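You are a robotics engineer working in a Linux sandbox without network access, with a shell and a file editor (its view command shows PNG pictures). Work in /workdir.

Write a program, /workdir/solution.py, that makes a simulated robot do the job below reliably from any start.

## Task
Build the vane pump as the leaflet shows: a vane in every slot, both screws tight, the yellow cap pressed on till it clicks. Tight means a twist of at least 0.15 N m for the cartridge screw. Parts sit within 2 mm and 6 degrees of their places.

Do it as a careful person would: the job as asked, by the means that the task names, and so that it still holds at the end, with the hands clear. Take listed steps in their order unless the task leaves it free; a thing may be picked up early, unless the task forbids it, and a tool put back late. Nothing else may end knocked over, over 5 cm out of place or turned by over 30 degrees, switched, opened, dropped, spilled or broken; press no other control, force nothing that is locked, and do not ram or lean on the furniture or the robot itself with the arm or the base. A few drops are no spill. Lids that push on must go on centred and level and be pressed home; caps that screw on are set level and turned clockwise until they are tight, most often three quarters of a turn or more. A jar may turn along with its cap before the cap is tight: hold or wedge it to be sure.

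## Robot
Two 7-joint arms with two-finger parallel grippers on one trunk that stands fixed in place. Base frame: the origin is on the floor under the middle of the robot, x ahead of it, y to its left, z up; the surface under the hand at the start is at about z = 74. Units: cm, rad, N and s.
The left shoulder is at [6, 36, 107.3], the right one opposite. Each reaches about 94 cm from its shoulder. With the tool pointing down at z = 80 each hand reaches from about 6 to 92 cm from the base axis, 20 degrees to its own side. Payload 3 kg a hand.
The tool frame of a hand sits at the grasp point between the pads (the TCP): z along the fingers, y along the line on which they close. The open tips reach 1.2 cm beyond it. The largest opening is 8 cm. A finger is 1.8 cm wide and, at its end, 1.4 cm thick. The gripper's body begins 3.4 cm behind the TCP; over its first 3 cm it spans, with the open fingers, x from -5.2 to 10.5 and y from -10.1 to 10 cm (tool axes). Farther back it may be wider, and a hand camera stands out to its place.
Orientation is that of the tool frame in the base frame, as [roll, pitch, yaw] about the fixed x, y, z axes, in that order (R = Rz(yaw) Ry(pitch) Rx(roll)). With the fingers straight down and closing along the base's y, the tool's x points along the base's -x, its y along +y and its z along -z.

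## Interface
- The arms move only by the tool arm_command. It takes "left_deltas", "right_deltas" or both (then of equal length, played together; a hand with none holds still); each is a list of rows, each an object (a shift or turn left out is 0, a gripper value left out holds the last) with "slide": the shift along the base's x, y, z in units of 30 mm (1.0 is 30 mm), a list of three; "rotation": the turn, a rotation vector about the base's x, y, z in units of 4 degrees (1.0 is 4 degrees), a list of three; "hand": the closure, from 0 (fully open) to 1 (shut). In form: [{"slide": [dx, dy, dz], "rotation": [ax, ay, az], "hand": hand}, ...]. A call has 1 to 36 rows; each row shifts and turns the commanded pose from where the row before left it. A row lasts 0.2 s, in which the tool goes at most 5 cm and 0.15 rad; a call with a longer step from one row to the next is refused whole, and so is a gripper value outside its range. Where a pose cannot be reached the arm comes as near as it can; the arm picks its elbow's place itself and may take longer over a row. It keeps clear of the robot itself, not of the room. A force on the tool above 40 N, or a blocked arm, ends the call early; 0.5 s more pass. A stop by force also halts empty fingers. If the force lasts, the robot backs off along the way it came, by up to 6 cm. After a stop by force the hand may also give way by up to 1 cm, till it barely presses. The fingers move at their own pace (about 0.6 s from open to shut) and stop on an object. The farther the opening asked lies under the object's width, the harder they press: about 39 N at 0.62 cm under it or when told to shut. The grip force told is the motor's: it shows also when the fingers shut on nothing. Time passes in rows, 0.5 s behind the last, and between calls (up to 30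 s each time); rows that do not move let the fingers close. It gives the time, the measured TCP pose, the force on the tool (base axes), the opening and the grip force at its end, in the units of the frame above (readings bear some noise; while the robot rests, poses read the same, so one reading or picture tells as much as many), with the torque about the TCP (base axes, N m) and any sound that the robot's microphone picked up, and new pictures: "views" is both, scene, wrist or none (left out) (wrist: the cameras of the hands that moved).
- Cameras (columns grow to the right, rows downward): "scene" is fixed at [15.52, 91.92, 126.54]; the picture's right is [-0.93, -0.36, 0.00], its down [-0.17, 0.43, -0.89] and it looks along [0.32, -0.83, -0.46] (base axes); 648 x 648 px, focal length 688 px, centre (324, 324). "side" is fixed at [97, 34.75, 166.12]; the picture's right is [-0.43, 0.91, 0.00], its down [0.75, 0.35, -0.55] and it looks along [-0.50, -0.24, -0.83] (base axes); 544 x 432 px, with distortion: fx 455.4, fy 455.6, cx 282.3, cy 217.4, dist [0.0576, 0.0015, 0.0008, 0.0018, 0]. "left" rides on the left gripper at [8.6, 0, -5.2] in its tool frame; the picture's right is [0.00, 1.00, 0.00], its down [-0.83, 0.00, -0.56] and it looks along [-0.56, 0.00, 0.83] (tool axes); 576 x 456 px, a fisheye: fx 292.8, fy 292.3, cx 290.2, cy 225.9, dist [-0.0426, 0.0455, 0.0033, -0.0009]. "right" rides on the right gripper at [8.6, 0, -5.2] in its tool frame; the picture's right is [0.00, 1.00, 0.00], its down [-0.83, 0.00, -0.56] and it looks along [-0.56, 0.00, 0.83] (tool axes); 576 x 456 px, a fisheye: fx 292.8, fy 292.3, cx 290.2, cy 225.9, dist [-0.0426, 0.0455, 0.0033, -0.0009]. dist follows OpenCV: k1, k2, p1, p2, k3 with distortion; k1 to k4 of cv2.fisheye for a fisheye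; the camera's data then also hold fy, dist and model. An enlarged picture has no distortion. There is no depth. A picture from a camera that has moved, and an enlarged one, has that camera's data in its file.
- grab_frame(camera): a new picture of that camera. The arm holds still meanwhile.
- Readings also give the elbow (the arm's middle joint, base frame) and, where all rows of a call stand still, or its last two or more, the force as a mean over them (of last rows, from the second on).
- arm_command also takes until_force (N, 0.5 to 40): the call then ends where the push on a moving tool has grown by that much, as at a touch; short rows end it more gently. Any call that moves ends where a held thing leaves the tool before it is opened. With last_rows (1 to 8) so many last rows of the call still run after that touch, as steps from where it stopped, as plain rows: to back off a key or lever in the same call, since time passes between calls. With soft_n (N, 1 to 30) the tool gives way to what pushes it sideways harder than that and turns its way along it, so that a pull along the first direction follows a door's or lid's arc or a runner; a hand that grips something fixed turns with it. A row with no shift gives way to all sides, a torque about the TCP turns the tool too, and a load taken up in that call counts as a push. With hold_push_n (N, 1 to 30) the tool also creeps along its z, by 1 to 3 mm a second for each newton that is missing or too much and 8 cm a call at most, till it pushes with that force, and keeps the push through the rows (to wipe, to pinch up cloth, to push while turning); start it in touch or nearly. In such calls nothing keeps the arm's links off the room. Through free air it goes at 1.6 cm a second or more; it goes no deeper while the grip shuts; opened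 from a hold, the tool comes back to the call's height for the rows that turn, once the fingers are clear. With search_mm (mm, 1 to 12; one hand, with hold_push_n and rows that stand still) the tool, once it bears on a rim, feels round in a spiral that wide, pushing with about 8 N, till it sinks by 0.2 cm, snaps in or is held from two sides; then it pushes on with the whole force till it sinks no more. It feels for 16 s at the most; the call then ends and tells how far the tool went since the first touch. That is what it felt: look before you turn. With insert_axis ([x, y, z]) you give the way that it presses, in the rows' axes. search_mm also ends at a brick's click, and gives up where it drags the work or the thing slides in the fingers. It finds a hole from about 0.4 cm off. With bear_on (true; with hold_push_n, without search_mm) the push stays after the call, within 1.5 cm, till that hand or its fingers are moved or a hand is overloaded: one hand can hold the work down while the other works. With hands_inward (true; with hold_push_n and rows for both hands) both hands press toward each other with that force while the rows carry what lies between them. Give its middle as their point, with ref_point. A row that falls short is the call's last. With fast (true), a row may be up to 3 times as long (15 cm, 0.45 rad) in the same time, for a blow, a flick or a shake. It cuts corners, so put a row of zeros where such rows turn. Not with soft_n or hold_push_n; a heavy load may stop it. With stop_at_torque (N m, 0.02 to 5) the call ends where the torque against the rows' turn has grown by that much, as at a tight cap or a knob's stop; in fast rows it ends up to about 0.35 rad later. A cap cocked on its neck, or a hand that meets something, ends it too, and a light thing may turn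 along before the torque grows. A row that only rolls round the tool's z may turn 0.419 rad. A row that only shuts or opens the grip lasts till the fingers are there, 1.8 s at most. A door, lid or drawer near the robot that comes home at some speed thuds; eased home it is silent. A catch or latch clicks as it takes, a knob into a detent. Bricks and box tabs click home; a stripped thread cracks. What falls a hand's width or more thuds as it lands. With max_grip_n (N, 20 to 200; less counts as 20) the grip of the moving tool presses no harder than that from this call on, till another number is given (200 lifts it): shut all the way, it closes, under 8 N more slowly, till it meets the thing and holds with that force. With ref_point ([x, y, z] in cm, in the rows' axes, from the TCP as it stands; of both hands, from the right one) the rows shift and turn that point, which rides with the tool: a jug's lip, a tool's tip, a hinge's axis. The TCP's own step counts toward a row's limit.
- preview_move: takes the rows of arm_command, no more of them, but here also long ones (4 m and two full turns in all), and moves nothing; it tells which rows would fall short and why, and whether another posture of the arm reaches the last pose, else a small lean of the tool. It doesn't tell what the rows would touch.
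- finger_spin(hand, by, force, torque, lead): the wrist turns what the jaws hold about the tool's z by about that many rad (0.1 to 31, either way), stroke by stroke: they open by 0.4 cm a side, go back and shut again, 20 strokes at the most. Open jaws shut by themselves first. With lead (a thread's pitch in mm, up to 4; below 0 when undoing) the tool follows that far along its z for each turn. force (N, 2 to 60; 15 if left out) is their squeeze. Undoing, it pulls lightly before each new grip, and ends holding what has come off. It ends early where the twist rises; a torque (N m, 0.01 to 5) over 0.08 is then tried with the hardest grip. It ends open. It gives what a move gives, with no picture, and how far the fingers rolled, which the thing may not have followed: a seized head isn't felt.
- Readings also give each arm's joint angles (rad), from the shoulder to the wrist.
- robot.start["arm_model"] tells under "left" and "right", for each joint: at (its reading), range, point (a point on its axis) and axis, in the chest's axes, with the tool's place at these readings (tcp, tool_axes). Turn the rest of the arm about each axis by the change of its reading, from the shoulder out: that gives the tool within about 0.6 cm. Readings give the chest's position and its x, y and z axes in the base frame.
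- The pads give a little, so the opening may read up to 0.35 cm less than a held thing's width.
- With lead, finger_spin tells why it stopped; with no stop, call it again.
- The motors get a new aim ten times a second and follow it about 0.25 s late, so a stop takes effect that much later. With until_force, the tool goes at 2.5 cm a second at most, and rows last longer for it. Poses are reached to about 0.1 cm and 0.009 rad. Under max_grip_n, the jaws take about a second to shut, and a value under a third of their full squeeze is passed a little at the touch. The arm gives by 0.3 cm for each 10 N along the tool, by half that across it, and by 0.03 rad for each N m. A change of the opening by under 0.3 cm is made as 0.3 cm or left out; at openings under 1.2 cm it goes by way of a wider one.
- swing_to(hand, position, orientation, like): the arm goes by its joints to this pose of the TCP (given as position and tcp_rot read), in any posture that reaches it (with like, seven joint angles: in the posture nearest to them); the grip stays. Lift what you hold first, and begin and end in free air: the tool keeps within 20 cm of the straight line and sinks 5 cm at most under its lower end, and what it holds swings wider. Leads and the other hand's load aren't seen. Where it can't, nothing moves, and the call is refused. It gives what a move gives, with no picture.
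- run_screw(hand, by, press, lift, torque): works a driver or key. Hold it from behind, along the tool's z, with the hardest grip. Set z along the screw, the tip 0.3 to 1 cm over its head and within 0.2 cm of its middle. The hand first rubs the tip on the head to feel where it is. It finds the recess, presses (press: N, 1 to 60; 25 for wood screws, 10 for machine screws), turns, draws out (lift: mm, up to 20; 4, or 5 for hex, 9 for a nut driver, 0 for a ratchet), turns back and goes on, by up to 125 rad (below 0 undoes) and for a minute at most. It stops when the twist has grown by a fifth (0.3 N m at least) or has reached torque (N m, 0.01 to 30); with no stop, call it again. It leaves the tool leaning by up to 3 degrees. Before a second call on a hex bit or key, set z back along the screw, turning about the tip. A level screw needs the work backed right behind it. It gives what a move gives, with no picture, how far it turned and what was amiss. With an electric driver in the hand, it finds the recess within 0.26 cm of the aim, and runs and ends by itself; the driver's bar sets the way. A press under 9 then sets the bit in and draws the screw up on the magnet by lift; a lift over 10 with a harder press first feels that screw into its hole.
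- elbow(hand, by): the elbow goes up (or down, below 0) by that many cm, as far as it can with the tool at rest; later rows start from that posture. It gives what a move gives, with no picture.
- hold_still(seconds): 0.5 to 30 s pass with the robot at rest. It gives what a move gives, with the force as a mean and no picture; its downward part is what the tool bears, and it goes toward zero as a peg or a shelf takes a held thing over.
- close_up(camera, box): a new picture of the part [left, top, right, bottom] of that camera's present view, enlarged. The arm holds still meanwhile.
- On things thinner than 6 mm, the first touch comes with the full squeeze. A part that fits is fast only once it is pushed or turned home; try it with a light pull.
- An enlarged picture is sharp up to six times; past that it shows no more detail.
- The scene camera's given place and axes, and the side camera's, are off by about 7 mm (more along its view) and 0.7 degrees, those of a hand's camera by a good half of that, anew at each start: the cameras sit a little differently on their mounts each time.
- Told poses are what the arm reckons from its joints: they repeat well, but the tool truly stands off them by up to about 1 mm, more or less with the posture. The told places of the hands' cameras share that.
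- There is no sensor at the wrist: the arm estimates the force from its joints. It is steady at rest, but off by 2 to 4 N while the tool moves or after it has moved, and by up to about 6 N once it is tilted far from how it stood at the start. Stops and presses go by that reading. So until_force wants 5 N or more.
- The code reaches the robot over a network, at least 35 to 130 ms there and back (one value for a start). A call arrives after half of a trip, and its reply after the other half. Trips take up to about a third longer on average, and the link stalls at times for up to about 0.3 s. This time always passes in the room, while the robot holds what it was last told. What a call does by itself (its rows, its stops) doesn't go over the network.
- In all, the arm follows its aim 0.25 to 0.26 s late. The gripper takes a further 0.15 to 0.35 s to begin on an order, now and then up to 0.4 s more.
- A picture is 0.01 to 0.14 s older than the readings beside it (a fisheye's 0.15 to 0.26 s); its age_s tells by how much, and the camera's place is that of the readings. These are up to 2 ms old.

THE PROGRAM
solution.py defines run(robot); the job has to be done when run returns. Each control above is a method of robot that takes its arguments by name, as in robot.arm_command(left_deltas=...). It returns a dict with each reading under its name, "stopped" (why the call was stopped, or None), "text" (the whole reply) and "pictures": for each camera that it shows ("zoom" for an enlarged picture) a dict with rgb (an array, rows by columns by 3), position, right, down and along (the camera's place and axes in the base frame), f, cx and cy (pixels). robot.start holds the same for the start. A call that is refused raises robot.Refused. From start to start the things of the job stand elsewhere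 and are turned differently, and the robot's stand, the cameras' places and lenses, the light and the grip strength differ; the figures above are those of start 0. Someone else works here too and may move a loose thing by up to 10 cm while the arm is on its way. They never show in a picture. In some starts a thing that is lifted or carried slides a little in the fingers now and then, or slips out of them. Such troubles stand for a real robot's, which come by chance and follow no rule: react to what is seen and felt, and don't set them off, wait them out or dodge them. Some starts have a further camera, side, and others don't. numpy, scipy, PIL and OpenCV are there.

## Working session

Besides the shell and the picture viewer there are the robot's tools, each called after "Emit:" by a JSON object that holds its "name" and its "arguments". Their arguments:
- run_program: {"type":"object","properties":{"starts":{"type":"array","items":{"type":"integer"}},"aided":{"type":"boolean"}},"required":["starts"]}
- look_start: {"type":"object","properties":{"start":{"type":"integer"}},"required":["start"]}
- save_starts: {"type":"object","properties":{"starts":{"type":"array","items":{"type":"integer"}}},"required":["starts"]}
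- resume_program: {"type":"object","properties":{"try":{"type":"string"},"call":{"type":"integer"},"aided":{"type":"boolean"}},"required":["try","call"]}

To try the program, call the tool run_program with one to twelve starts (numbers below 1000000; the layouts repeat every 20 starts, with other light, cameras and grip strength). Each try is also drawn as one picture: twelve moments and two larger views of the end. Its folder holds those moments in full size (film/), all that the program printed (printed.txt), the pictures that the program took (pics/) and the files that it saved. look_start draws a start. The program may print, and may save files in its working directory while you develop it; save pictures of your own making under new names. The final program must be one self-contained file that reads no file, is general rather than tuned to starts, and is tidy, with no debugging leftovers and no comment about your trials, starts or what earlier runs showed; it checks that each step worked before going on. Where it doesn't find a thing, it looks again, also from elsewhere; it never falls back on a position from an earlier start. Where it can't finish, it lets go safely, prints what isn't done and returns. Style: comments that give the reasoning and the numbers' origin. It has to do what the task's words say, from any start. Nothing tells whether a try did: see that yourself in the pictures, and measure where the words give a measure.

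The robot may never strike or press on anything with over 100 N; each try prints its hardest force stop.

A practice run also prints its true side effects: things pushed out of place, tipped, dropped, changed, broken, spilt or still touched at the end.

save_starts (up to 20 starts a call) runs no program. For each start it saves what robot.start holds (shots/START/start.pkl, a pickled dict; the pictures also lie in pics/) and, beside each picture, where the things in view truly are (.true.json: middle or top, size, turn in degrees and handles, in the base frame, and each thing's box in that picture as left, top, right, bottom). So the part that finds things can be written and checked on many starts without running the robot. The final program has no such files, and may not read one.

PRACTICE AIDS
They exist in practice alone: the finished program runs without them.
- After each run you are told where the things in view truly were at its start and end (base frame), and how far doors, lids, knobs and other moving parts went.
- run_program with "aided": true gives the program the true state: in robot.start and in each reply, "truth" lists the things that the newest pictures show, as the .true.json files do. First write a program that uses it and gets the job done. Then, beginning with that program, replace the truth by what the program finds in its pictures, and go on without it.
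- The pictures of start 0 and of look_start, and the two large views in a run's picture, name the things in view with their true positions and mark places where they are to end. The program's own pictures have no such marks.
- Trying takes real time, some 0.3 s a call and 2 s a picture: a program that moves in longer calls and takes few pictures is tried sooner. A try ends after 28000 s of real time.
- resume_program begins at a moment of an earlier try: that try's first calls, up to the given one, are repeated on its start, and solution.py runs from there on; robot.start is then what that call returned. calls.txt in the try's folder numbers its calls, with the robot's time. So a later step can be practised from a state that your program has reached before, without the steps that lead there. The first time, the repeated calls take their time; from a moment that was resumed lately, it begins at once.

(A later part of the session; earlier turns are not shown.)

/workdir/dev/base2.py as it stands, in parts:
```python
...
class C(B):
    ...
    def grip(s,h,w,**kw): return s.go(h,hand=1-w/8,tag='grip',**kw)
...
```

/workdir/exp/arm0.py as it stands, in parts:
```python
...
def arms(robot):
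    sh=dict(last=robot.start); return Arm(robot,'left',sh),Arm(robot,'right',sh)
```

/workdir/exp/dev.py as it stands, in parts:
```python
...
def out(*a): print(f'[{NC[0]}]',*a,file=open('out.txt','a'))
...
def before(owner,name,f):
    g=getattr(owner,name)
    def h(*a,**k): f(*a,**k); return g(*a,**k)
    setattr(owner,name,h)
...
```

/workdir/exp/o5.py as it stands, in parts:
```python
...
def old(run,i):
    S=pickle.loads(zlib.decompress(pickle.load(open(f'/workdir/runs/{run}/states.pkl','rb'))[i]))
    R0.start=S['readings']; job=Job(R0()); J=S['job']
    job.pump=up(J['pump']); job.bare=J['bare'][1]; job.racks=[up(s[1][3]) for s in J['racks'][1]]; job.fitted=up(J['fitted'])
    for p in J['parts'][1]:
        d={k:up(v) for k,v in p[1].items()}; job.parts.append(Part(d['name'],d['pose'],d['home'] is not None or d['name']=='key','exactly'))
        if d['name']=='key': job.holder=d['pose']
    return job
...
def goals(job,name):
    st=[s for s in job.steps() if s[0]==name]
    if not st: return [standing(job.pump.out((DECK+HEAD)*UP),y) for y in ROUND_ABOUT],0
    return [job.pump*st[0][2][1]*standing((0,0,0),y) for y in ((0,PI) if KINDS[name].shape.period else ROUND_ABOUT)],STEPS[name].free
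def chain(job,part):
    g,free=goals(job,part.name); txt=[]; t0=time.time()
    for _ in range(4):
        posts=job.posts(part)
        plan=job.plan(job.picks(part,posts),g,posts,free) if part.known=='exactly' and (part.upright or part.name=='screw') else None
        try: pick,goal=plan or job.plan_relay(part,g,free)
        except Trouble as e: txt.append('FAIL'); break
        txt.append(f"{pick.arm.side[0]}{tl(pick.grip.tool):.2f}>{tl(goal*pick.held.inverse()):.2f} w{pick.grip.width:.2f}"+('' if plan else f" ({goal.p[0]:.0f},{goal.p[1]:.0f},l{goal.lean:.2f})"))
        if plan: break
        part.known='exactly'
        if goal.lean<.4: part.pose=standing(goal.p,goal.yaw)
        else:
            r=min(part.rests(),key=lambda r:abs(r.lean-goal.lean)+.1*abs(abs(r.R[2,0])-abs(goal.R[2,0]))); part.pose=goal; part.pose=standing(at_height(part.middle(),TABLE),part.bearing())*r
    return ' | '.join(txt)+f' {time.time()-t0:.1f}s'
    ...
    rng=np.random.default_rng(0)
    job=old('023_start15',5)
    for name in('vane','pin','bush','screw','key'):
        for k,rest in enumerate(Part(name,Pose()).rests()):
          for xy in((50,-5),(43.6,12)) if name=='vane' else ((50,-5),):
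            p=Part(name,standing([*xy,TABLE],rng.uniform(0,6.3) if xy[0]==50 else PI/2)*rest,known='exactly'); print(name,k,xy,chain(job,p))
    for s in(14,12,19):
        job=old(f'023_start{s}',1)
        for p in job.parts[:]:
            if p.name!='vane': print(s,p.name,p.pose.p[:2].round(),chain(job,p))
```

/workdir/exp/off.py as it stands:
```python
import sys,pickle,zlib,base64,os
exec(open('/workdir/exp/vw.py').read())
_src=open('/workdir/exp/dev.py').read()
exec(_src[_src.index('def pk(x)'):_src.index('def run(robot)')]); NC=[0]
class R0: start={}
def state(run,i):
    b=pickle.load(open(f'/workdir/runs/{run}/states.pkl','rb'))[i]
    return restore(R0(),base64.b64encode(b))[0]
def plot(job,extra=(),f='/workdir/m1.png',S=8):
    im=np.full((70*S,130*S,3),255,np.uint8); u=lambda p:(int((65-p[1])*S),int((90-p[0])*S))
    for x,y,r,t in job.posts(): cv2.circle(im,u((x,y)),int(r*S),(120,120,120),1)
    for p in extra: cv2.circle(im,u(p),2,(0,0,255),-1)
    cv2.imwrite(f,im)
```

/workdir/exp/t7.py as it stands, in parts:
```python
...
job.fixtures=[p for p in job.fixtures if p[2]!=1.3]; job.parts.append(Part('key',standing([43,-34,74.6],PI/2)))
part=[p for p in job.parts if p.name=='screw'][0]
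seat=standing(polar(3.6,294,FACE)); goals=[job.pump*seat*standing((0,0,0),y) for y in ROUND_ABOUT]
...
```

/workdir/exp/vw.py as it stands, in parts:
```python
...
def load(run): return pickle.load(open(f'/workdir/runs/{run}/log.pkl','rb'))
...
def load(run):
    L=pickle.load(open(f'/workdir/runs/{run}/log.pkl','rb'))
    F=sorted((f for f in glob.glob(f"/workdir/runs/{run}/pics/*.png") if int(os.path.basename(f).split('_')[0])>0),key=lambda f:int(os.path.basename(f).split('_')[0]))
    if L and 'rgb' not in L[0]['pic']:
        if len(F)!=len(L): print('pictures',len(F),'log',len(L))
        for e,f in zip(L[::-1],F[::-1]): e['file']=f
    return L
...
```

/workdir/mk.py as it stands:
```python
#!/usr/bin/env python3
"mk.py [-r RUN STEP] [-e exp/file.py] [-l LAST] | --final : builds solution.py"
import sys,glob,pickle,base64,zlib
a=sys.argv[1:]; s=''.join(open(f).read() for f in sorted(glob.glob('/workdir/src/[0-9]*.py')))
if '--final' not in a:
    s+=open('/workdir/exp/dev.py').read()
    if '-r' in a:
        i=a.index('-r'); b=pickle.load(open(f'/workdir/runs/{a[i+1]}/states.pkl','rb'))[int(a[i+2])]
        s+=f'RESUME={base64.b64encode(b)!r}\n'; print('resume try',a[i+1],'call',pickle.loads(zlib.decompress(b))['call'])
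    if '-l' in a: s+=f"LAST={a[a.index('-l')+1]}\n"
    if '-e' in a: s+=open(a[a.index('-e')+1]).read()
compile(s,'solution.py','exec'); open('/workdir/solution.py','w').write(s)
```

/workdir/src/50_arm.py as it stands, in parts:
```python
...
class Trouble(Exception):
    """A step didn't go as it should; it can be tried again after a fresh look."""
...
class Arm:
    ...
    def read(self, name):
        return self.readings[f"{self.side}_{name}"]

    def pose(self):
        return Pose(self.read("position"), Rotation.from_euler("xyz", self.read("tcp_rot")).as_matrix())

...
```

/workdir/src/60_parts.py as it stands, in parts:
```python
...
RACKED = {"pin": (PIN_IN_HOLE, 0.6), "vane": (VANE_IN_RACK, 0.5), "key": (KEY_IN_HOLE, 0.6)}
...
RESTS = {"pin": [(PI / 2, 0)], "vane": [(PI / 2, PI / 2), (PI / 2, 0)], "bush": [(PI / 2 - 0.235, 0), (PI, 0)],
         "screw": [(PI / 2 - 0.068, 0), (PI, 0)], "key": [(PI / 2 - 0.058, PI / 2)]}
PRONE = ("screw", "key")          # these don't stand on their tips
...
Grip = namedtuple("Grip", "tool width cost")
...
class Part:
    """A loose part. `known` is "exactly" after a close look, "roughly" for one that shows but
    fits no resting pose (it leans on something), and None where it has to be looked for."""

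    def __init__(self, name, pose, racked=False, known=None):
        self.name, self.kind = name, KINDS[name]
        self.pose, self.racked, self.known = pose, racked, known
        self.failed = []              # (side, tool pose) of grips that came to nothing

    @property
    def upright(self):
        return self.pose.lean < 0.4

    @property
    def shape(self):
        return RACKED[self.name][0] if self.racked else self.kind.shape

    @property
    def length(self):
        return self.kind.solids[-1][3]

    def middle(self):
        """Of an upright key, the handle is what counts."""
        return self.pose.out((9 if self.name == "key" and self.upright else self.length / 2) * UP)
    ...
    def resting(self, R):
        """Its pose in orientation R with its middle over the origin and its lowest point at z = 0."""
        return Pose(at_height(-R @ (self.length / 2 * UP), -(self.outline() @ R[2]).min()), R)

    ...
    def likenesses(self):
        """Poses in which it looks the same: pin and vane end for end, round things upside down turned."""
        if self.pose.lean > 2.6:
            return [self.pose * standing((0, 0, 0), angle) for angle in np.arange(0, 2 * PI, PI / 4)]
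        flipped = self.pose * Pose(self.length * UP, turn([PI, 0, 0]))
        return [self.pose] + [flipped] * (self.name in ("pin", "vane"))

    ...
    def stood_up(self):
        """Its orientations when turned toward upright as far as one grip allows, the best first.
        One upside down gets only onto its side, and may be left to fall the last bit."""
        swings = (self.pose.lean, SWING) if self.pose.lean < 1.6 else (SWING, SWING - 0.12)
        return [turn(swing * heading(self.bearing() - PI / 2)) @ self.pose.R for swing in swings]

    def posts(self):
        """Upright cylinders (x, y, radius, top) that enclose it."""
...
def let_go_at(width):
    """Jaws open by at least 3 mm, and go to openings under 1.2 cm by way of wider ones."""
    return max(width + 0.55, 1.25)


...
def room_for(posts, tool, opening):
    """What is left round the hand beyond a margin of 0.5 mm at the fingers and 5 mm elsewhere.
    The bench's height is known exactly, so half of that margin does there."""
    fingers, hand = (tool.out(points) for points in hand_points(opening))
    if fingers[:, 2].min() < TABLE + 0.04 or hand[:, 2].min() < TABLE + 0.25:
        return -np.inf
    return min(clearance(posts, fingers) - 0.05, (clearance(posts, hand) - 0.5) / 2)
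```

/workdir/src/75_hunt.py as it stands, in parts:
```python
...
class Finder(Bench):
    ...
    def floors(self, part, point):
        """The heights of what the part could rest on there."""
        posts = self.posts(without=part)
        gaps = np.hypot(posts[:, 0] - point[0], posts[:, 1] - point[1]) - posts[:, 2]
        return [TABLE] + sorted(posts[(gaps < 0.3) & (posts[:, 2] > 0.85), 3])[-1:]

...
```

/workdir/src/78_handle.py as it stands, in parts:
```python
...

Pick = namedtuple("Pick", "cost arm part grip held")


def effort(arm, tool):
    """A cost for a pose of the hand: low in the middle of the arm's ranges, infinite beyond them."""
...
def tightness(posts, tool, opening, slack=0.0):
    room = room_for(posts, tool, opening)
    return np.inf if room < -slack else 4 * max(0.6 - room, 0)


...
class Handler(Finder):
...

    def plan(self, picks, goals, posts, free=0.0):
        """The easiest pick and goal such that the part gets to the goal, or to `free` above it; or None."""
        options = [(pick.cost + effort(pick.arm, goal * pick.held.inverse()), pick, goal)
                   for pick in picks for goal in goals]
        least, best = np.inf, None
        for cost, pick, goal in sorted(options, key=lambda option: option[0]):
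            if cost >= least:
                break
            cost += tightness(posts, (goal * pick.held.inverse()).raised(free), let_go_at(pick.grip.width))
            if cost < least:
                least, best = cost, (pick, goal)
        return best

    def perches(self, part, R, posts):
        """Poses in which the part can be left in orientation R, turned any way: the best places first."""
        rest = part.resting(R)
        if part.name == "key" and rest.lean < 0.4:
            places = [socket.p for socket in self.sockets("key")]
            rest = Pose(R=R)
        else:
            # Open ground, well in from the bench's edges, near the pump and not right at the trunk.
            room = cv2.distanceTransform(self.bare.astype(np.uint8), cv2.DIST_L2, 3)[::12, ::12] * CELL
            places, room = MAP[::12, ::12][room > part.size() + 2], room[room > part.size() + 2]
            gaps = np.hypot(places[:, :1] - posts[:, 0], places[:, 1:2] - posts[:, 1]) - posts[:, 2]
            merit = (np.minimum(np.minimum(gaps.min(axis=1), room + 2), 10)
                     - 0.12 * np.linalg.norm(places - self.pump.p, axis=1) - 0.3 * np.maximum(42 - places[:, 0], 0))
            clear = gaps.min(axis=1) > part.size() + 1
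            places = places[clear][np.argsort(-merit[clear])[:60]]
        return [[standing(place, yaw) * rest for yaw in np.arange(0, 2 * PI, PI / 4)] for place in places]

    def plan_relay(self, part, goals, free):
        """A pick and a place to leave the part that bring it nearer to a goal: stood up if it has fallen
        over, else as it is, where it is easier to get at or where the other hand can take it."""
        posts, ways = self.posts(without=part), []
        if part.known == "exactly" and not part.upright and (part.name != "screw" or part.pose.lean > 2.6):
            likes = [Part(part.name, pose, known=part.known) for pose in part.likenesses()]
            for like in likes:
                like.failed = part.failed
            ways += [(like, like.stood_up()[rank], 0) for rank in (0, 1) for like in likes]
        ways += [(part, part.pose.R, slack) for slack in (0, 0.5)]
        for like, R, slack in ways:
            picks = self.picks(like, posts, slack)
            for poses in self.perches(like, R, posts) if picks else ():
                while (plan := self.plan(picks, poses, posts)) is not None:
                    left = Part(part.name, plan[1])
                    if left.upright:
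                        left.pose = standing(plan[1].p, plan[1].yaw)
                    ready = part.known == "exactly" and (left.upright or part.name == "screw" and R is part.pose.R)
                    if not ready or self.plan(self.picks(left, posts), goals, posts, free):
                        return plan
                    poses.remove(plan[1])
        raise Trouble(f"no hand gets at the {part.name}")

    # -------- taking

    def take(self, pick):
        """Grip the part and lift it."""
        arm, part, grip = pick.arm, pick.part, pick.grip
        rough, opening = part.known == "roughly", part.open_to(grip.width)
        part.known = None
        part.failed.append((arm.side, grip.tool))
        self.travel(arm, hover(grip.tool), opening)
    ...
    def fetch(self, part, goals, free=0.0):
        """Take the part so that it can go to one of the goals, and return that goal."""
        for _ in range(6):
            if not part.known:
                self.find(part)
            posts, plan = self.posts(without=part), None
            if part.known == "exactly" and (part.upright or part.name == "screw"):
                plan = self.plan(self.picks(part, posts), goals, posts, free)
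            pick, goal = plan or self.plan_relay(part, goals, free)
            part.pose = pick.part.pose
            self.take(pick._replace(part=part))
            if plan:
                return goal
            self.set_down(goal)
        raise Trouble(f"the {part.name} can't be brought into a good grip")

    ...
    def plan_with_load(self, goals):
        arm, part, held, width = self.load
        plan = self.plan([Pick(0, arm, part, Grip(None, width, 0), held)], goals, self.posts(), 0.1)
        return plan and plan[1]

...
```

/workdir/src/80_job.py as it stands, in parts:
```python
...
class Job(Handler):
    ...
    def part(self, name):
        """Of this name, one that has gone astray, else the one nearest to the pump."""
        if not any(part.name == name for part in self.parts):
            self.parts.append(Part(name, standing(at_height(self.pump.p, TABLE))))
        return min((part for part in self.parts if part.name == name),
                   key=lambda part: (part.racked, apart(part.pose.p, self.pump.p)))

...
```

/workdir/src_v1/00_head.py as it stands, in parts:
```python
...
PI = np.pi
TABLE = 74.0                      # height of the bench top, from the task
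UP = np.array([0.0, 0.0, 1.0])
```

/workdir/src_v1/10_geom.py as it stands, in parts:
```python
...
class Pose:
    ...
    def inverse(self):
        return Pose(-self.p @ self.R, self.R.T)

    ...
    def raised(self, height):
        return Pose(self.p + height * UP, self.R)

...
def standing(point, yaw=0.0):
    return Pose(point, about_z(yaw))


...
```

```bash
cd /workdir && python3 - <<'E'
def sub(p,*pairs):
    s=open(p).read()
    for a,b in zip(pairs[::2],pairs[1::2]):
        assert s.count(a)==1,(p,a,s.count(a)); s=s.replace(a,b)
    open(p,'w').write(s)
sub('src/78_handle.py',
'''            picks = self.picks(like, posts, slack)
            for poses in self.perches(like, R, posts) if picks else ():
                while (plan := self.plan(picks, poses, posts)) is not None:
                    left = Part(part.name, plan[1])
                    if left.upright:
                        left.pose = standing(plan[1].p, plan[1].yaw)
                    ready = part.known == "exactly" and (left.upright or part.name == "screw" and R is part.pose.R)
                    if not ready or self.plan(self.picks(left, posts), goals, posts, free):
                        return plan
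                    poses.remove(plan[1])
        raise Trouble(f"no hand gets at the {part.name}")
''','''            perches = self.perches(like, R, posts)
            picks = [pick for pick in self.picks(like, posts, slack)
                     if perches and room_for(posts[:0], perches[0][0] * pick.held.inverse(), 0) > 0]
            for poses in perches if picks else ():
                while (plan := self.plan(picks, poses, posts)) is not None:
                    left = Part(part.name, plan[1])
                    if left.upright:
                        left.pose = standing(plan[1].p, plan[1].yaw)
                    ready = part.known == "exactly" and (left.upright or part.name == "screw" and R is part.pose.R)
                    if not ready or self.plan(self.picks(left, posts), goals[::len(goals) // 8 or 1], posts, free):
                        return plan
                    # Turned another way it may do, unless it is round.
                    poses = [pose for pose in poses if pose is not plan[1] and (part.shape.period or not left.upright)]
        raise Trouble(f"no hand gets at the {part.name}")
''',
'''            # Open ground, well in from the bench's edges, near the pump and not right at the trunk.
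''','''            # Open ground, well in from the bench's edges, near the pump, in reach of both arms.
''',
'''                     - 0.12 * np.linalg.norm(places - self.pump.p, axis=1) - 0.3 * np.maximum(42 - places[:, 0], 0))
''','''                     - 0.12 * np.linalg.norm(places - self.pump.p, axis=1) - 0.3 * np.maximum(42 - places[:, 0], 0)
                     - 0.3 * np.maximum(np.hypot(places[:, 0] - 6, abs(places[:, 1]) + 36) - 72, 0))
''',
"Grip(None, width, 0), held)], goals, self.posts(), 0.1)","Grip(None, width, 0), held)], goals, self.posts(), 0.1)")
E
timeout 400 python3 -u exp/o5.py
```

```text
vane 0 (50, -5) r0.00>0.00 w0.35 0.0s
vane 0 (43.6, 12) r0.00>0.00 w0.35 (39,-25,l0.00) | r0.00>0.00 w0.35 0.0s
vane 1 (50, -5) r0.86>-0.65 w1.14 (39,-25,l0.06) | r-0.20>-0.20 w0.35 0.1s
vane 1 (43.6, 12) r0.00>0.00 w2.14 (40,-25,l1.57) | r0.86>-0.65 w1.14 (39,-25,l0.06) | r0.30>0.30 w0.35 0.2s
vane 2 (50, -5) r0.86>-0.65 w0.34 (39,-25,l0.06) | r0.00>0.00 w0.35 0.1s
vane 2 (43.6, 12) r0.00>0.00 w2.14 (40,-25,l1.57) | r0.86>-0.65 w0.34 (39,-25,l0.06) | r0.00>0.00 w0.35 0.2s
pin 0 (50, -5) FAIL 28.7s
pin 1 (50, -5) r0.00>0.00 w0.74 (41,-26,l1.57) | r0.00>0.00 w0.74 (41,-26,l1.57) | r0.00>0.00 w0.74 (41,-26,l1.57) | r0.00>0.00 w0.74 (41,-26,l1.57) 115.2s
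bush 0 (50, -5) r0.00>0.00 w2.55 0.1s
bush 1 (50, -5) l0.75>-0.59 w2.54 (39,-25,l0.00) | r0.00>0.00 w2.55 0.2s
bush 2 (50, -5) l0.86>-0.53 w1.70 (40,-25,l1.75) | r0.75>0.75 w2.54 (40,-25,l1.34) | r0.75>0.75 w2.54 (40,-25,l1.34) | r0.75>0.75 w2.54 (40,-25,l1.34) 0.3s
screw 0 (50, -5) l0.75>-0.75 w1.24 0.0s
screw 1 (50, -5) FAIL 15.8s
key 0 (50, -5) r0.75>-0.76 w0.60 (32,-47,l0.00) | r0.00>0.00 w1.57 0.0s
14 key [ 53. -24.] l0.00>0.00 w1.57 0.0s
14 plate [68. -7.] l0.00>0.00 w4.18 0.0s
14 ring [52. -2.] l0.00>0.00 w1.25 0.0s
14 rotor [41. 14.] l0.00>0.00 w5.35 0.0s
14 cap [67. 41.] l0.00>0.00 w4.18 0.1s
14 bush [ 60. -20.] l0.00>0.00 w2.55 0.0s
14 screw [39.  3.] l0.00>0.00 w1.24 (56,11,l1.50) | l0.75>-0.75 w1.24 0.1s
14 screw [62.  3.] l0.00>0.00 w1.24 (71,10,l1.50) | l0.75>-0.75 w1.24 0.2s
14 pin [42. -8.] l0.00>0.00 w0.70 0.1s
14 pin [ 42. -17.] l0.00>0.00 w0.70 0.1s
12 key [ 68. -34.] r0.00>0.00 w1.57 0.0s
12 plate [ 80. -18.] r0.00>0.00 w4.18 0.0s
12 ring [ 67. -13.] r0.00>0.00 w1.25 0.0s
12 rotor [78.  2.] l-0.20>-0.20 w5.35 0.0s
12 cap [76. 19.] l0.00>0.00 w4.18 0.1s
12 bush [ 85. -35.] r-0.20>-0.20 w2.55 0.0s
12 screw [ 55. -28.] l0.75>-0.75 w1.24 0.0s
12 screw [ 53. -12.] l0.00>0.00 w1.24 (71,6,l1.50) | l0.75>-0.75 w1.24 1.3s
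12 pin [ 57. -18.] r0.00>0.00 w0.70 0.1s
12 pin [ 57. -23.] r0.00>0.00 w0.70 0.1s
19 key [ 58. -34.] r0.00>0.00 w1.57 0.0s
19 plate [ 69. -26.] r0.00>0.00 w4.18 0.0s
19 ring [47.  2.] l0.00>0.00 w1.25 0.0s
19 rotor [70. 29.] l0.00>0.00 w5.35 0.0s
19 cap [61. 26.] l0.00>0.00 w4.18 0.1s
19 bush [ 52. -36.] r-0.20>-0.20 w2.55 0.0s
19 screw [ 63. -45.] r0.00>0.00 w4.70 (58,-5,l1.50) | l0.75>-0.75 w1.24 0.2s
19 screw [ 64. -15.] r0.75>-0.75 w1.24 0.0s
19 pin [ 47. -18.] l0.00>0.00 w0.70 0.1s
19 pin [ 47. -23.] r0.00>0.00 w0.70 0.1s
```

```bash
cd /workdir && cat > exp/sub.py <<'E'
def sub(p,*pairs):
    p='/workdir/src/'+p if '/' not in p else p
    s=open(p).read()
    for a,b in zip(pairs[::2],pairs[1::2]):
        assert s.count(a)==1,(p,a,s.count(a)); s=s.replace(a,b)
    open(p,'w').write(s)
def between(p,a,b,new):
    p='/workdir/src/'+p if '/' not in p else p
    s=open(p).read(); i=s.index(a); j=s.index(b,i+1) if b else len(s); open(p,'w').write(s[:i]+new+s[j:])
E
python3 - <<'E'
exec(open('/workdir/exp/sub.py').read())
sub('60_parts.py','"screw": [(PI / 2 - 0.068, 0), (PI, 0)]','"screw": [(PI / 2 - 0.068, 0)]')
between('78_handle.py','    def plan(self','    def perches','''    def plan(self, picks, goals, posts, free=0.0):
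        """The easiest pick and goal such that the part gets to the goal, or to `free` above it; or None."""
        options = [Plan(pick.cost + effort(pick.arm, goal * pick.held.inverse()), pick, goal)
                   for pick in picks for goal in goals]
        best = None
        for cost, pick, goal in sorted(options, key=lambda option: option.cost):
            if cost >= (best.cost if best else np.inf):
                break
            cost += tightness(posts, (goal * pick.held.inverse()).raised(free), let_go_at(pick.grip.width))
            if cost < (best.cost if best else np.inf):
                best = Plan(cost, pick, goal)
        return best

''')
between('78_handle.py','    def plan_relay','    # -------- taking','''    def ways_up(self, part, posts):
        """(picks, orientation) for each way of turning a fallen part toward upright on the bench."""
        likes = [Part(part.name, pose, known="exactly", failed=part.failed) for pose in part.likenesses()]
        for rank in (0, 1):
            for like in likes:
                R = like.stood_up()[rank]
                goal = standing(TABLE * UP) * like.resting(R).raised(RACKED["key"][1] * (part.name == "key"))
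                picks = [pick for pick in self.picks(like, posts)
                         if room_for(posts[:0], goal * pick.held.inverse(), 0) > 0
                         and (goal * pick.held.inverse()).lean > PI - 0.9]
                if picks:
                    yield picks, R

    def cost_from(self, part, goals, posts, free):
        """The cost of the next move of a part that has been left in this pose."""
        if part.ready:
            part.pose = standing(part.pose.p, part.pose.yaw) if part.upright else part.pose
            plan = self.plan(self.picks(part, posts), goals[::len(goals) // 8 or 1], posts, free)
            return plan.cost if plan else np.inf
        return min((pick.cost for picks, _ in self.ways_up(part, posts) for pick in picks), default=np.inf)

    def plan_relay(self, part, goals, free):
        """A pick and a place to leave the part that bring it nearer to a goal: stood up if it has fallen
        over, else as it is, where it is easier to get at or where the other hand can take it."""
        posts = self.posts(without=part)
        ways = [] if part.ready or part.known == "roughly" else list(self.ways_up(part, posts))
        ways += [(self.picks(part, posts, slack), part.pose.R) for slack in (0, 0.5)]
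        for picks, R in ways:
            found = []
            for poses in self.perches(part, R, posts) if picks else ():
                plans = sorted(filter(None, (self.plan(picks, [pose], posts) for pose in poses)), key=lambda plan: plan.cost)
                for plan in plans[:1 if part.ready and not (part.upright and part.shape.period) else None]:
                    left = Part(part.name, plan.goal, known="exactly")
                    unsure = part.known == "roughly" or part.pose.lean > 2.6
                    cost = 0 if unsure else self.cost_from(left, goals, posts, free)
                    found += [plan._replace(cost=plan.cost + cost)] * int(cost < np.inf)
                if len(found) > 5:
                    break
            if found:
                return min(found, key=lambda plan: plan.cost)
        raise Trouble(f"no hand gets at the {part.name}")

''')
sub('78_handle.py',
'Pick = namedtuple("Pick", "cost arm part grip held")\n','Pick = namedtuple("Pick", "cost arm part grip held")\nPlan = namedtuple("Plan", "cost pick goal")\n',
'''            posts, plan = self.posts(without=part), None
            if part.known == "exactly" and (part.upright or part.name == "screw"):
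                plan = self.plan(self.picks(part, posts), goals, posts, free)
            pick, goal = plan or''','''            posts = self.posts(without=part)
            plan = part.ready and self.plan(self.picks(part, posts), goals, posts, free)
            _, pick, goal = plan or''',
'return plan and plan[1]','return plan and plan.goal',
'''            merit = (np.minimum(np.minimum(gaps.min(axis=1), room + 2), 10)
''','''            free = (gaps + 4 * (posts[:, 3] < TABLE + 3)).min(axis=1)       # the palm passes over low things
            merit = (np.minimum(np.minimum(free, room + 5), 12)
''',
'''plans[:1 if part.ready and not (part.upright and part.shape.period) else None]''','''plans[:1 if part.upright and not part.shape.period else None]''')
sub('60_parts.py',
'racked=False, known=None):','racked=False, known=None, failed=()):',
'self.failed = []              #','self.failed = list(failed)    #',
'''    @property
    def shape(self):''','''    @property
    def ready(self):
        """Whether it can go into the pump in one grip. A lying screw can: it is turned up on the way."""
        return self.known == "exactly" and (self.upright or self.name == "screw")

    @property
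    def shape(self):''')
sub('/workdir/exp/o5.py','try: pick,goal=','try: _,pick,goal=',"job=old('023_start15',5)\n    for name in('vane','pin','bush','screw','key'):","for name in('vane','pin','bush','screw','key'):\n        job=old('023_start15',dict(vane=5,pin=1).get(name,16))","for s in(14,12,19):","for s in(14,12):","if p.name!='vane'","if p.name=='screw'")
E
cat > exp/drop.py <<'E'
# deliberate drops, to practise the recovery
DROP=dict(rng=None,plan=None,seen={},job=None); PV,PO=.3,.7
def _take(j,p):
    if DROP['rng'] is None: DROP['rng']=np.random.default_rng(int(abs(j.pump.p[0]*1e4))+NC[0])
    r=DROP['rng']; n=DROP['seen'][id(p.part)]=DROP['seen'].get(id(p.part),0)+1; DROP['job']=j
    DROP['plan']=('lift' if r.random()<.45 else 'carry') if r.random()<((PV if p.part.name=='vane' else PO) if n==1 else .1) else None
before(Job,'take',_take)
_play=Arm.play
def play(a,rows,**k):
    j=DROP['job']; pl=DROP['plan']
    if pl and j.load and j.load.arm is a and len(rows)>=4 and (pl=='lift' or not k.get('until_force')):
        DROP['plan']=None; o=1-min(j.load.width+1.2,8)/8
        if pl=='lift': i=3
        else: i=int(DROP['rng'].integers(0,max(1,min(len(rows)-2,10))))
        rows=[dict(r) for r in rows[:i+3]]; rows[i]['hand']=o
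        _play(a,rows+[{}]*(pl=='lift')); p=a.pose().p; r=_play(a,[{},{},{'hand':1}]); r=_play(a,[{'hand':1}])
        out('DROP',pl,j.load.part.name,p); a.readings['stopped']='dev drop'; return {**r,'stopped':'dev drop'}
    return _play(a,rows,**k)
Arm.play=play
E
timeout 400 python3 -u exp/o5.py; ./mk.py -e exp/drop.py -l 7
```

```text
vane 0 (50, -5) r0.00>0.00 w0.35 0.0s
vane 0 (43.6, 12) r0.00>0.00 w0.35 (54,-7,l0.00) | r0.00>0.00 w0.35 0.1s
vane 1 (50, -5) r0.86>-0.65 w1.14 (51,-4,l0.06) | r0.00>0.00 w0.35 0.1s
vane 1 (43.6, 12) r0.00>0.00 w2.14 (55,-8,l1.57) | r0.86>-0.65 w1.14 (51,-4,l0.06) | r0.00>0.00 w0.35 0.6s
vane 2 (50, -5) l0.86>-0.65 w0.34 (51,-4,l0.06) | r0.00>0.00 w0.35 0.1s
vane 2 (43.6, 12) r0.00>0.00 w2.14 (55,-8,l1.57) | r0.86>-0.65 w0.34 (51,-4,l0.06) | r0.00>0.00 w0.35 0.6s
pin 0 (50, -5) r0.00>0.00 w0.70 0.1s
pin 1 (50, -5) r0.86>-0.71 w0.74 (51,-4,l0.00) | r0.00>0.00 w0.70 0.7s
bush 0 (50, -5) r0.00>0.00 w2.55 0.1s
bush 1 (50, -5) l0.75>-0.59 w2.54 (54,-7,l0.00) | r0.00>0.00 w2.55 0.8s
bush 2 (50, -5) l0.86>-0.53 w1.70 (50,-4,l1.75) | r0.75>-0.59 w2.54 (54,-7,l0.00) | r0.00>0.00 w2.55 1.0s
screw 0 (50, -5) r0.75>-0.75 w1.24 0.0s
key 0 (50, -5) r0.75>-0.76 w0.60 (32,-47,l0.00) | r0.00>0.00 w1.57 0.0s
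14 screw [39.  3.] l0.00>0.00 w1.24 (56,8,l1.50) | l0.75>-0.75 w1.24 0.8s
14 screw [62.  3.] l0.30>0.30 w1.24 (64,0,l1.50) | l0.75>-0.75 w1.24 1.0s
12 screw [ 55. -28.] l0.75>-0.75 w1.24 0.0s
12 screw [ 53. -12.] l0.00>0.00 w1.24 (80,10,l1.50) | l0.75>-0.75 w1.24 2.2s
```

```bash
cd /workdir && ls && wc -l src/*.py
```

```text
dev
exp
last.sh
lg.sh
m1.png
m2.png
m3.png
mk.py
mk.sh
mont.py
pics
runs
see.py
shots
solution.py
src
src_v1
st.sh
start0
summ.py
   10 src/00_head.py
   79 src/10_geom.py
  152 src/20_shapes.py
  216 src/30_view.py
  168 src/40_survey.py
  149 src/50_arm.py
  204 src/60_parts.py
  214 src/70_bench.py
  132 src/75_hunt.py
  266 src/78_handle.py
  216 src/80_job.py
    9 src/90_run.py
 1815 total
```

```bash
cd /workdir && cat mk.py && cat exp/dev.py && cat exp/drop.py && cat st.sh lg.sh
```

```text
#!/usr/bin/env python3
"mk.py [-r RUN STEP] [-e exp/file.py] [-l LAST] | --final : builds solution.py"
import sys,glob,pickle,base64,zlib
a=sys.argv[1:]; s=''.join(open(f).read() for f in sorted(glob.glob('/workdir/src/[0-9]*.py')))
if '--final' not in a:
    s+=open('/workdir/exp/dev.py').read()
    if '-r' in a:
        i=a.index('-r'); b=pickle.load(open(f'/workdir/runs/{a[i+1]}/states.pkl','rb'))[int(a[i+2])]
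        s+=f'RESUME={base64.b64encode(b)!r}\n'; print('resume try',a[i+1],'call',pickle.loads(zlib.decompress(b))['call'])
    if '-l' in a: s+=f"LAST={a[a.index('-l')+1]}\n"
    if '-e' in a: s+=open(a[a.index('-e')+1]).read()
compile(s,'solution.py','exec'); open('/workdir/solution.py','w').write(s)


# ======== development hooks
import pickle, time, base64, traceback, zlib
np.set_printoptions(precision=2,suppress=True,linewidth=200)
_print=print
def print(*a,**k):
    if not str(a[0]).startswith('once more'): _print(*a,**k)
LOG=[]; NC=[0]; T0=time.time()
def out(*a): print(f'[{NC[0]}]',*a,file=open('out.txt','a'))
class Spy:
    def __init__(s,r): s._r=r; s.start=r.start; s.Refused=r.Refused
    def __getattr__(s,n):
        f=getattr(s._r,n)
        def g(**k):
            NC[0]+=1; r=f(**k)
            if 'truth' in r: TRUTH[:]=r['truth']['things'] if isinstance(r['truth'],dict) else r['truth']
            return r
        return g
TRUTH=[]
def fp(p): return f"{p.p} y{np.degrees(p.yaw):.1f} l{np.degrees(p.lean):.1f}"
def hook(owner,name,after):
    f=owner[name] if isinstance(owner,dict) else getattr(owner,name)
    def g(*a,**k):
        r=f(*a,**k); after(r,*a,**k); return r
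    owner.__setitem__(name,g) if isinstance(owner,dict) else setattr(owner,name,g)
def _call(r,a,control,**k):
    if control in('close_up','grab_frame') or control=='hold_still' and k['seconds']==.5: return
    p=a.pose(); rows=k.get(a.side+'_deltas',[])
    opt={x:y for x,y in k.items() if not x.endswith('_deltas')}
    ex=[x for x in r['text'].split('\n') if not x.startswith(('left','right','chest','time_s','stopped','stops so far'))]
    out(f"   {a.side[0]} {control[:4]} n{len(rows)} {opt or ''} t={r['time_s']} p={p.p} e={p.p-a.aim.p} r={np.round(1000*turn_between(a.aim.R,p.R)).astype(int)} F={a.read('ft_force')} Tz={a.read('ft_torque')[2]} o={a.read('opening')} g={a.read('gripper_force')}"+(f" STOP {r['stopped'][:150]}" if r['stopped'] else '')+(f" >>{ex}" if ex else ''))
def _view(v,a,pic):
    v.n=NC[0]; LOG.append(dict(n=NC[0],tag='',h=a.side,pose=(v.tool.p,v.tool.R),pic={k:x for k,x in pic.items() if k!='rgb'},open=v.opening,mount=a.mount.copy(),fits=[]))
    v.log=LOG[-1]
def sname(sh): return next((k for k,x in globals().items() if x is sh),'?')
def _loc(r,v,sh,g,*a,**k):
    v.log['fits'].append((sname(sh),(g.p,g.R),(r[0].p,r[0].R),r[1])); out(f" locate#{v.n} {sname(sh)} {fp(r[0])} d={r[0].p-g.p} q={r[1]:.2f}")
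def _hgt(r,v,sh,g,hs):
    p=g.raised(r[0]); v.log['fits'].append((sname(sh),(g.p,g.R),(p.p,p.R),r[1])); out(f" height#{v.n} {sname(sh)} rise={r[0]:.2f} q={r[1]:.2f}")
def _guess(r,v,part,q,c): out(f"  guess#{v.n} {part.name} racked={part.racked} mid={part.middle()} lean={np.degrees(part.pose.lean):.0f} q={q:.2f} cover={c:.2f}")
hook(Arm,'call',_call); hook(Arm,'view',_view); hook(globals(),'locate',_loc); hook(globals(),'height_of',_hgt); hook(globals(),'note_guess',_guess)
hook(Job,'strays',lambda r,j,v,p: out(f' strays#{v.n}',[tuple(np.round(x.p[:2],1).tolist()) for x in r]))
hook(Job,'find',lambda r,j,p: out(' found',p.name,p.known,'racked' if p.racked else '',fp(p.pose)))
hook(Job,'is_seated',lambda r,j,a,n,s: out(' seated',n,r))
def before(owner,name,f):
    g=getattr(owner,name)
    def h(*a,**k): f(*a,**k); return g(*a,**k)
    setattr(owner,name,h)
def tl(t): return np.arcsin(t.R[2,0])
before(Job,'take',lambda j,p: out(' take',p.part.name,p.part.known,p.arm.side,f"cost {p.cost:.1f} yaw {p.arm.yaw(p.grip.tool):.2f} tilt {tl(p.grip.tool):.2f} w {p.grip.width:.2f}"))
before(Job,'set_down',lambda j,g: out(' set_down',fp(g),f"tilt {tl(g*j.load.held.inverse()):.2f}"))
hook(globals(),'fit_mount',lambda r,vs,*a: out(' mount',np.round(vs[0].mount[:3],2),np.round(1000*vs[0].mount[3:]),fp(r[0]),round(r[1],3)))
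hook(globals(),'sort_out',lambda r,*a: out(' stock',' '.join(f"{s.kind}({s.pose.p[0]:.1f},{s.pose.p[1]:.1f}){s.score:.2f}" for s in r)))
hook(globals(),'find_leaflet',lambda r,*a: out(' leaflet',r and fp(r)))
_ti=Trouble.__init__
def _t(s,*a): _ti(s,*a); out('TROUBLE',*a)
Trouble.__init__=_t
def pk(x):
    if isinstance(x,Pose): return ('Pose',x.p,x.R)
    if isinstance(x,Part): return ('Part',{k:pk(v) for k,v in x.__dict__.items() if k!='kind'})
    if isinstance(x,(list,tuple)): return ('L' if isinstance(x,list) else 'T',[pk(v) for v in x])
    return ('V',x)
def up(x):
    if x[0]=='Pose': return Pose(x[1],x[2])
    if x[0]=='Part':
        p=Part.__new__(Part); p.__dict__.update({k:up(v) for k,v in x[1].items()}); p.kind=KINDS[p.name]; return p
    if x[0]=='Spot': return Spot(*[up(v) for v in x[1]])
    if x[0] in'LT': return (list if x[0]=='L' else tuple)(up(v) for v in x[1])
    return x[1]
STATES={}
def snap(job,i):
    d={k:pk(v) for k,v in job.__dict__.items() if k not in('readings','arms','views','load')}
    STATES[i]=pickle.dumps(dict(call=NC[0],i=i,job=d,readings={k:v for k,v in job.readings.items() if k not in('pictures','truth')},arms=[(a.mount.copy(),a.aim.p,a.aim.R,a.lens and {**a.lens,'rgb':a.lens['rgb'].shape}) for a in job.arms]))
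def restore(robot,blob):
    S=pickle.loads(zlib.decompress(base64.b64decode(blob))); robot.start={**S['readings'],**{k:v for k,v in robot.start.items() if k.startswith(('left_','right_'))}}
    job=Job(robot); job.__dict__.update({k:up(v) for k,v in S['job'].items()}); NC[0]=S['call']
    for a,(m,p,R,l) in zip(job.arms,S['arms']): a.mount[:]=m; a.aim=Pose(p,R); a.lens=l and {**l,'rgb':np.zeros(l['rgb'],np.uint8)}
    return job,S['i']
def run(robot):
    robot=Spy(robot)
    job,first=restore(robot,RESUME) if RESUME else (Job(robot),0)
    try:
        if EXPERIMENT: return EXPERIMENT(job)
        for i,st in list(enumerate(job.steps()))[first:LAST]:
            snap(job,i); out(f'=== step {i}',st[0],f"sim {job.readings['time_s']} real {time.time()-T0:.0f}")
            if not job.persist(*st[1:]): out('GAVE UP'); print('GAVE UP',i,st[0]); break
        else: snap(job,i+1)
        out('=== END',f"sim {job.readings['time_s']} real {time.time()-T0:.0f}")
        if LAST is None and hasattr(job,'finish'): job.finish()
    except Exception:
        out('CRASH',traceback.format_exc()[-900:]); print('FAILED',traceback.format_exc()[-200:])
    finally:
        pickle.dump(LOG,open('log.pkl','wb')); pickle.dump({k:zlib.compress(v) for k,v in STATES.items()},open('states.pkl','wb'))
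RESUME=None; EXPERIMENT=None; LAST=None
# deliberate drops, to practise the recovery
DROP=dict(rng=None,plan=None,seen={},job=None); PV,PO=.3,.7
def _take(j,p):
    if DROP['rng'] is None: DROP['rng']=np.random.default_rng(int(abs(j.pump.p[0]*1e4))+NC[0])
    r=DROP['rng']; n=DROP['seen'][id(p.part)]=DROP['seen'].get(id(p.part),0)+1; DROP['job']=j
    DROP['plan']=('lift' if r.random()<.45 else 'carry') if r.random()<((PV if p.part.name=='vane' else PO) if n==1 else .1) else None
before(Job,'take',_take)
_play=Arm.play
def play(a,rows,**k):
    j=DROP['job']; pl=DROP['plan']
    if pl and j.load and j.load.arm is a and len(rows)>=4 and (pl=='lift' or not k.get('until_force')):
        DROP['plan']=None; o=1-min(j.load.width+1.2,8)/8
        if pl=='lift': i=3
        else: i=int(DROP['rng'].integers(0,max(1,min(len(rows)-2,10))))
        rows=[dict(r) for r in rows[:i+3]]; rows[i]['hand']=o
        _play(a,rows+[{}]*(pl=='lift')); p=a.pose().p; r=_play(a,[{},{},{'hand':1}]); r=_play(a,[{'hand':1}])
        out('DROP',pl,j.load.part.name,p); a.readings['stopped']='dev drop'; return {**r,'stopped':'dev drop'}
    return _play(a,rows,**k)
Arm.play=play
#!/bin/bash
# st.sh PREFIX [regex] : short log of runs
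for r in runs/$1*; do echo "## $r"; grep -v '^\[[0-9]*\]    ' $r/out.txt | grep -E "${2:-TROUBLE|mount|CRASH|Error|END}" | cut -c1-${3:-170}; done
#!/bin/bash
# lg.sh PREFIX from to width : numbered log lines
cat runs/$1*/out.txt | grep '^\[' | sed -E "s/stopped in row ([0-9]+) \((left|right) hand\): the force on the tool changed by as.*/touch \1/; s/stopped in row [0-9]+ \((left|right) hand\): //; s/; the commanded pose is now.*//; s/ >>\['stops so far[^]]*\]//; s/ +/ /g; s/arm_ //; s/.until_force.: /uf/; s/ Tz=[-0-9.]*//; s/ g=[0-9.]*//" | awk -v a=${2:-0} -v b=${3:-99999} '{n=substr($1,2)+0; if(n>=a&&n<=b)print}' | uniq | cut -c1-${4:-200} | head -${5:-45}
```

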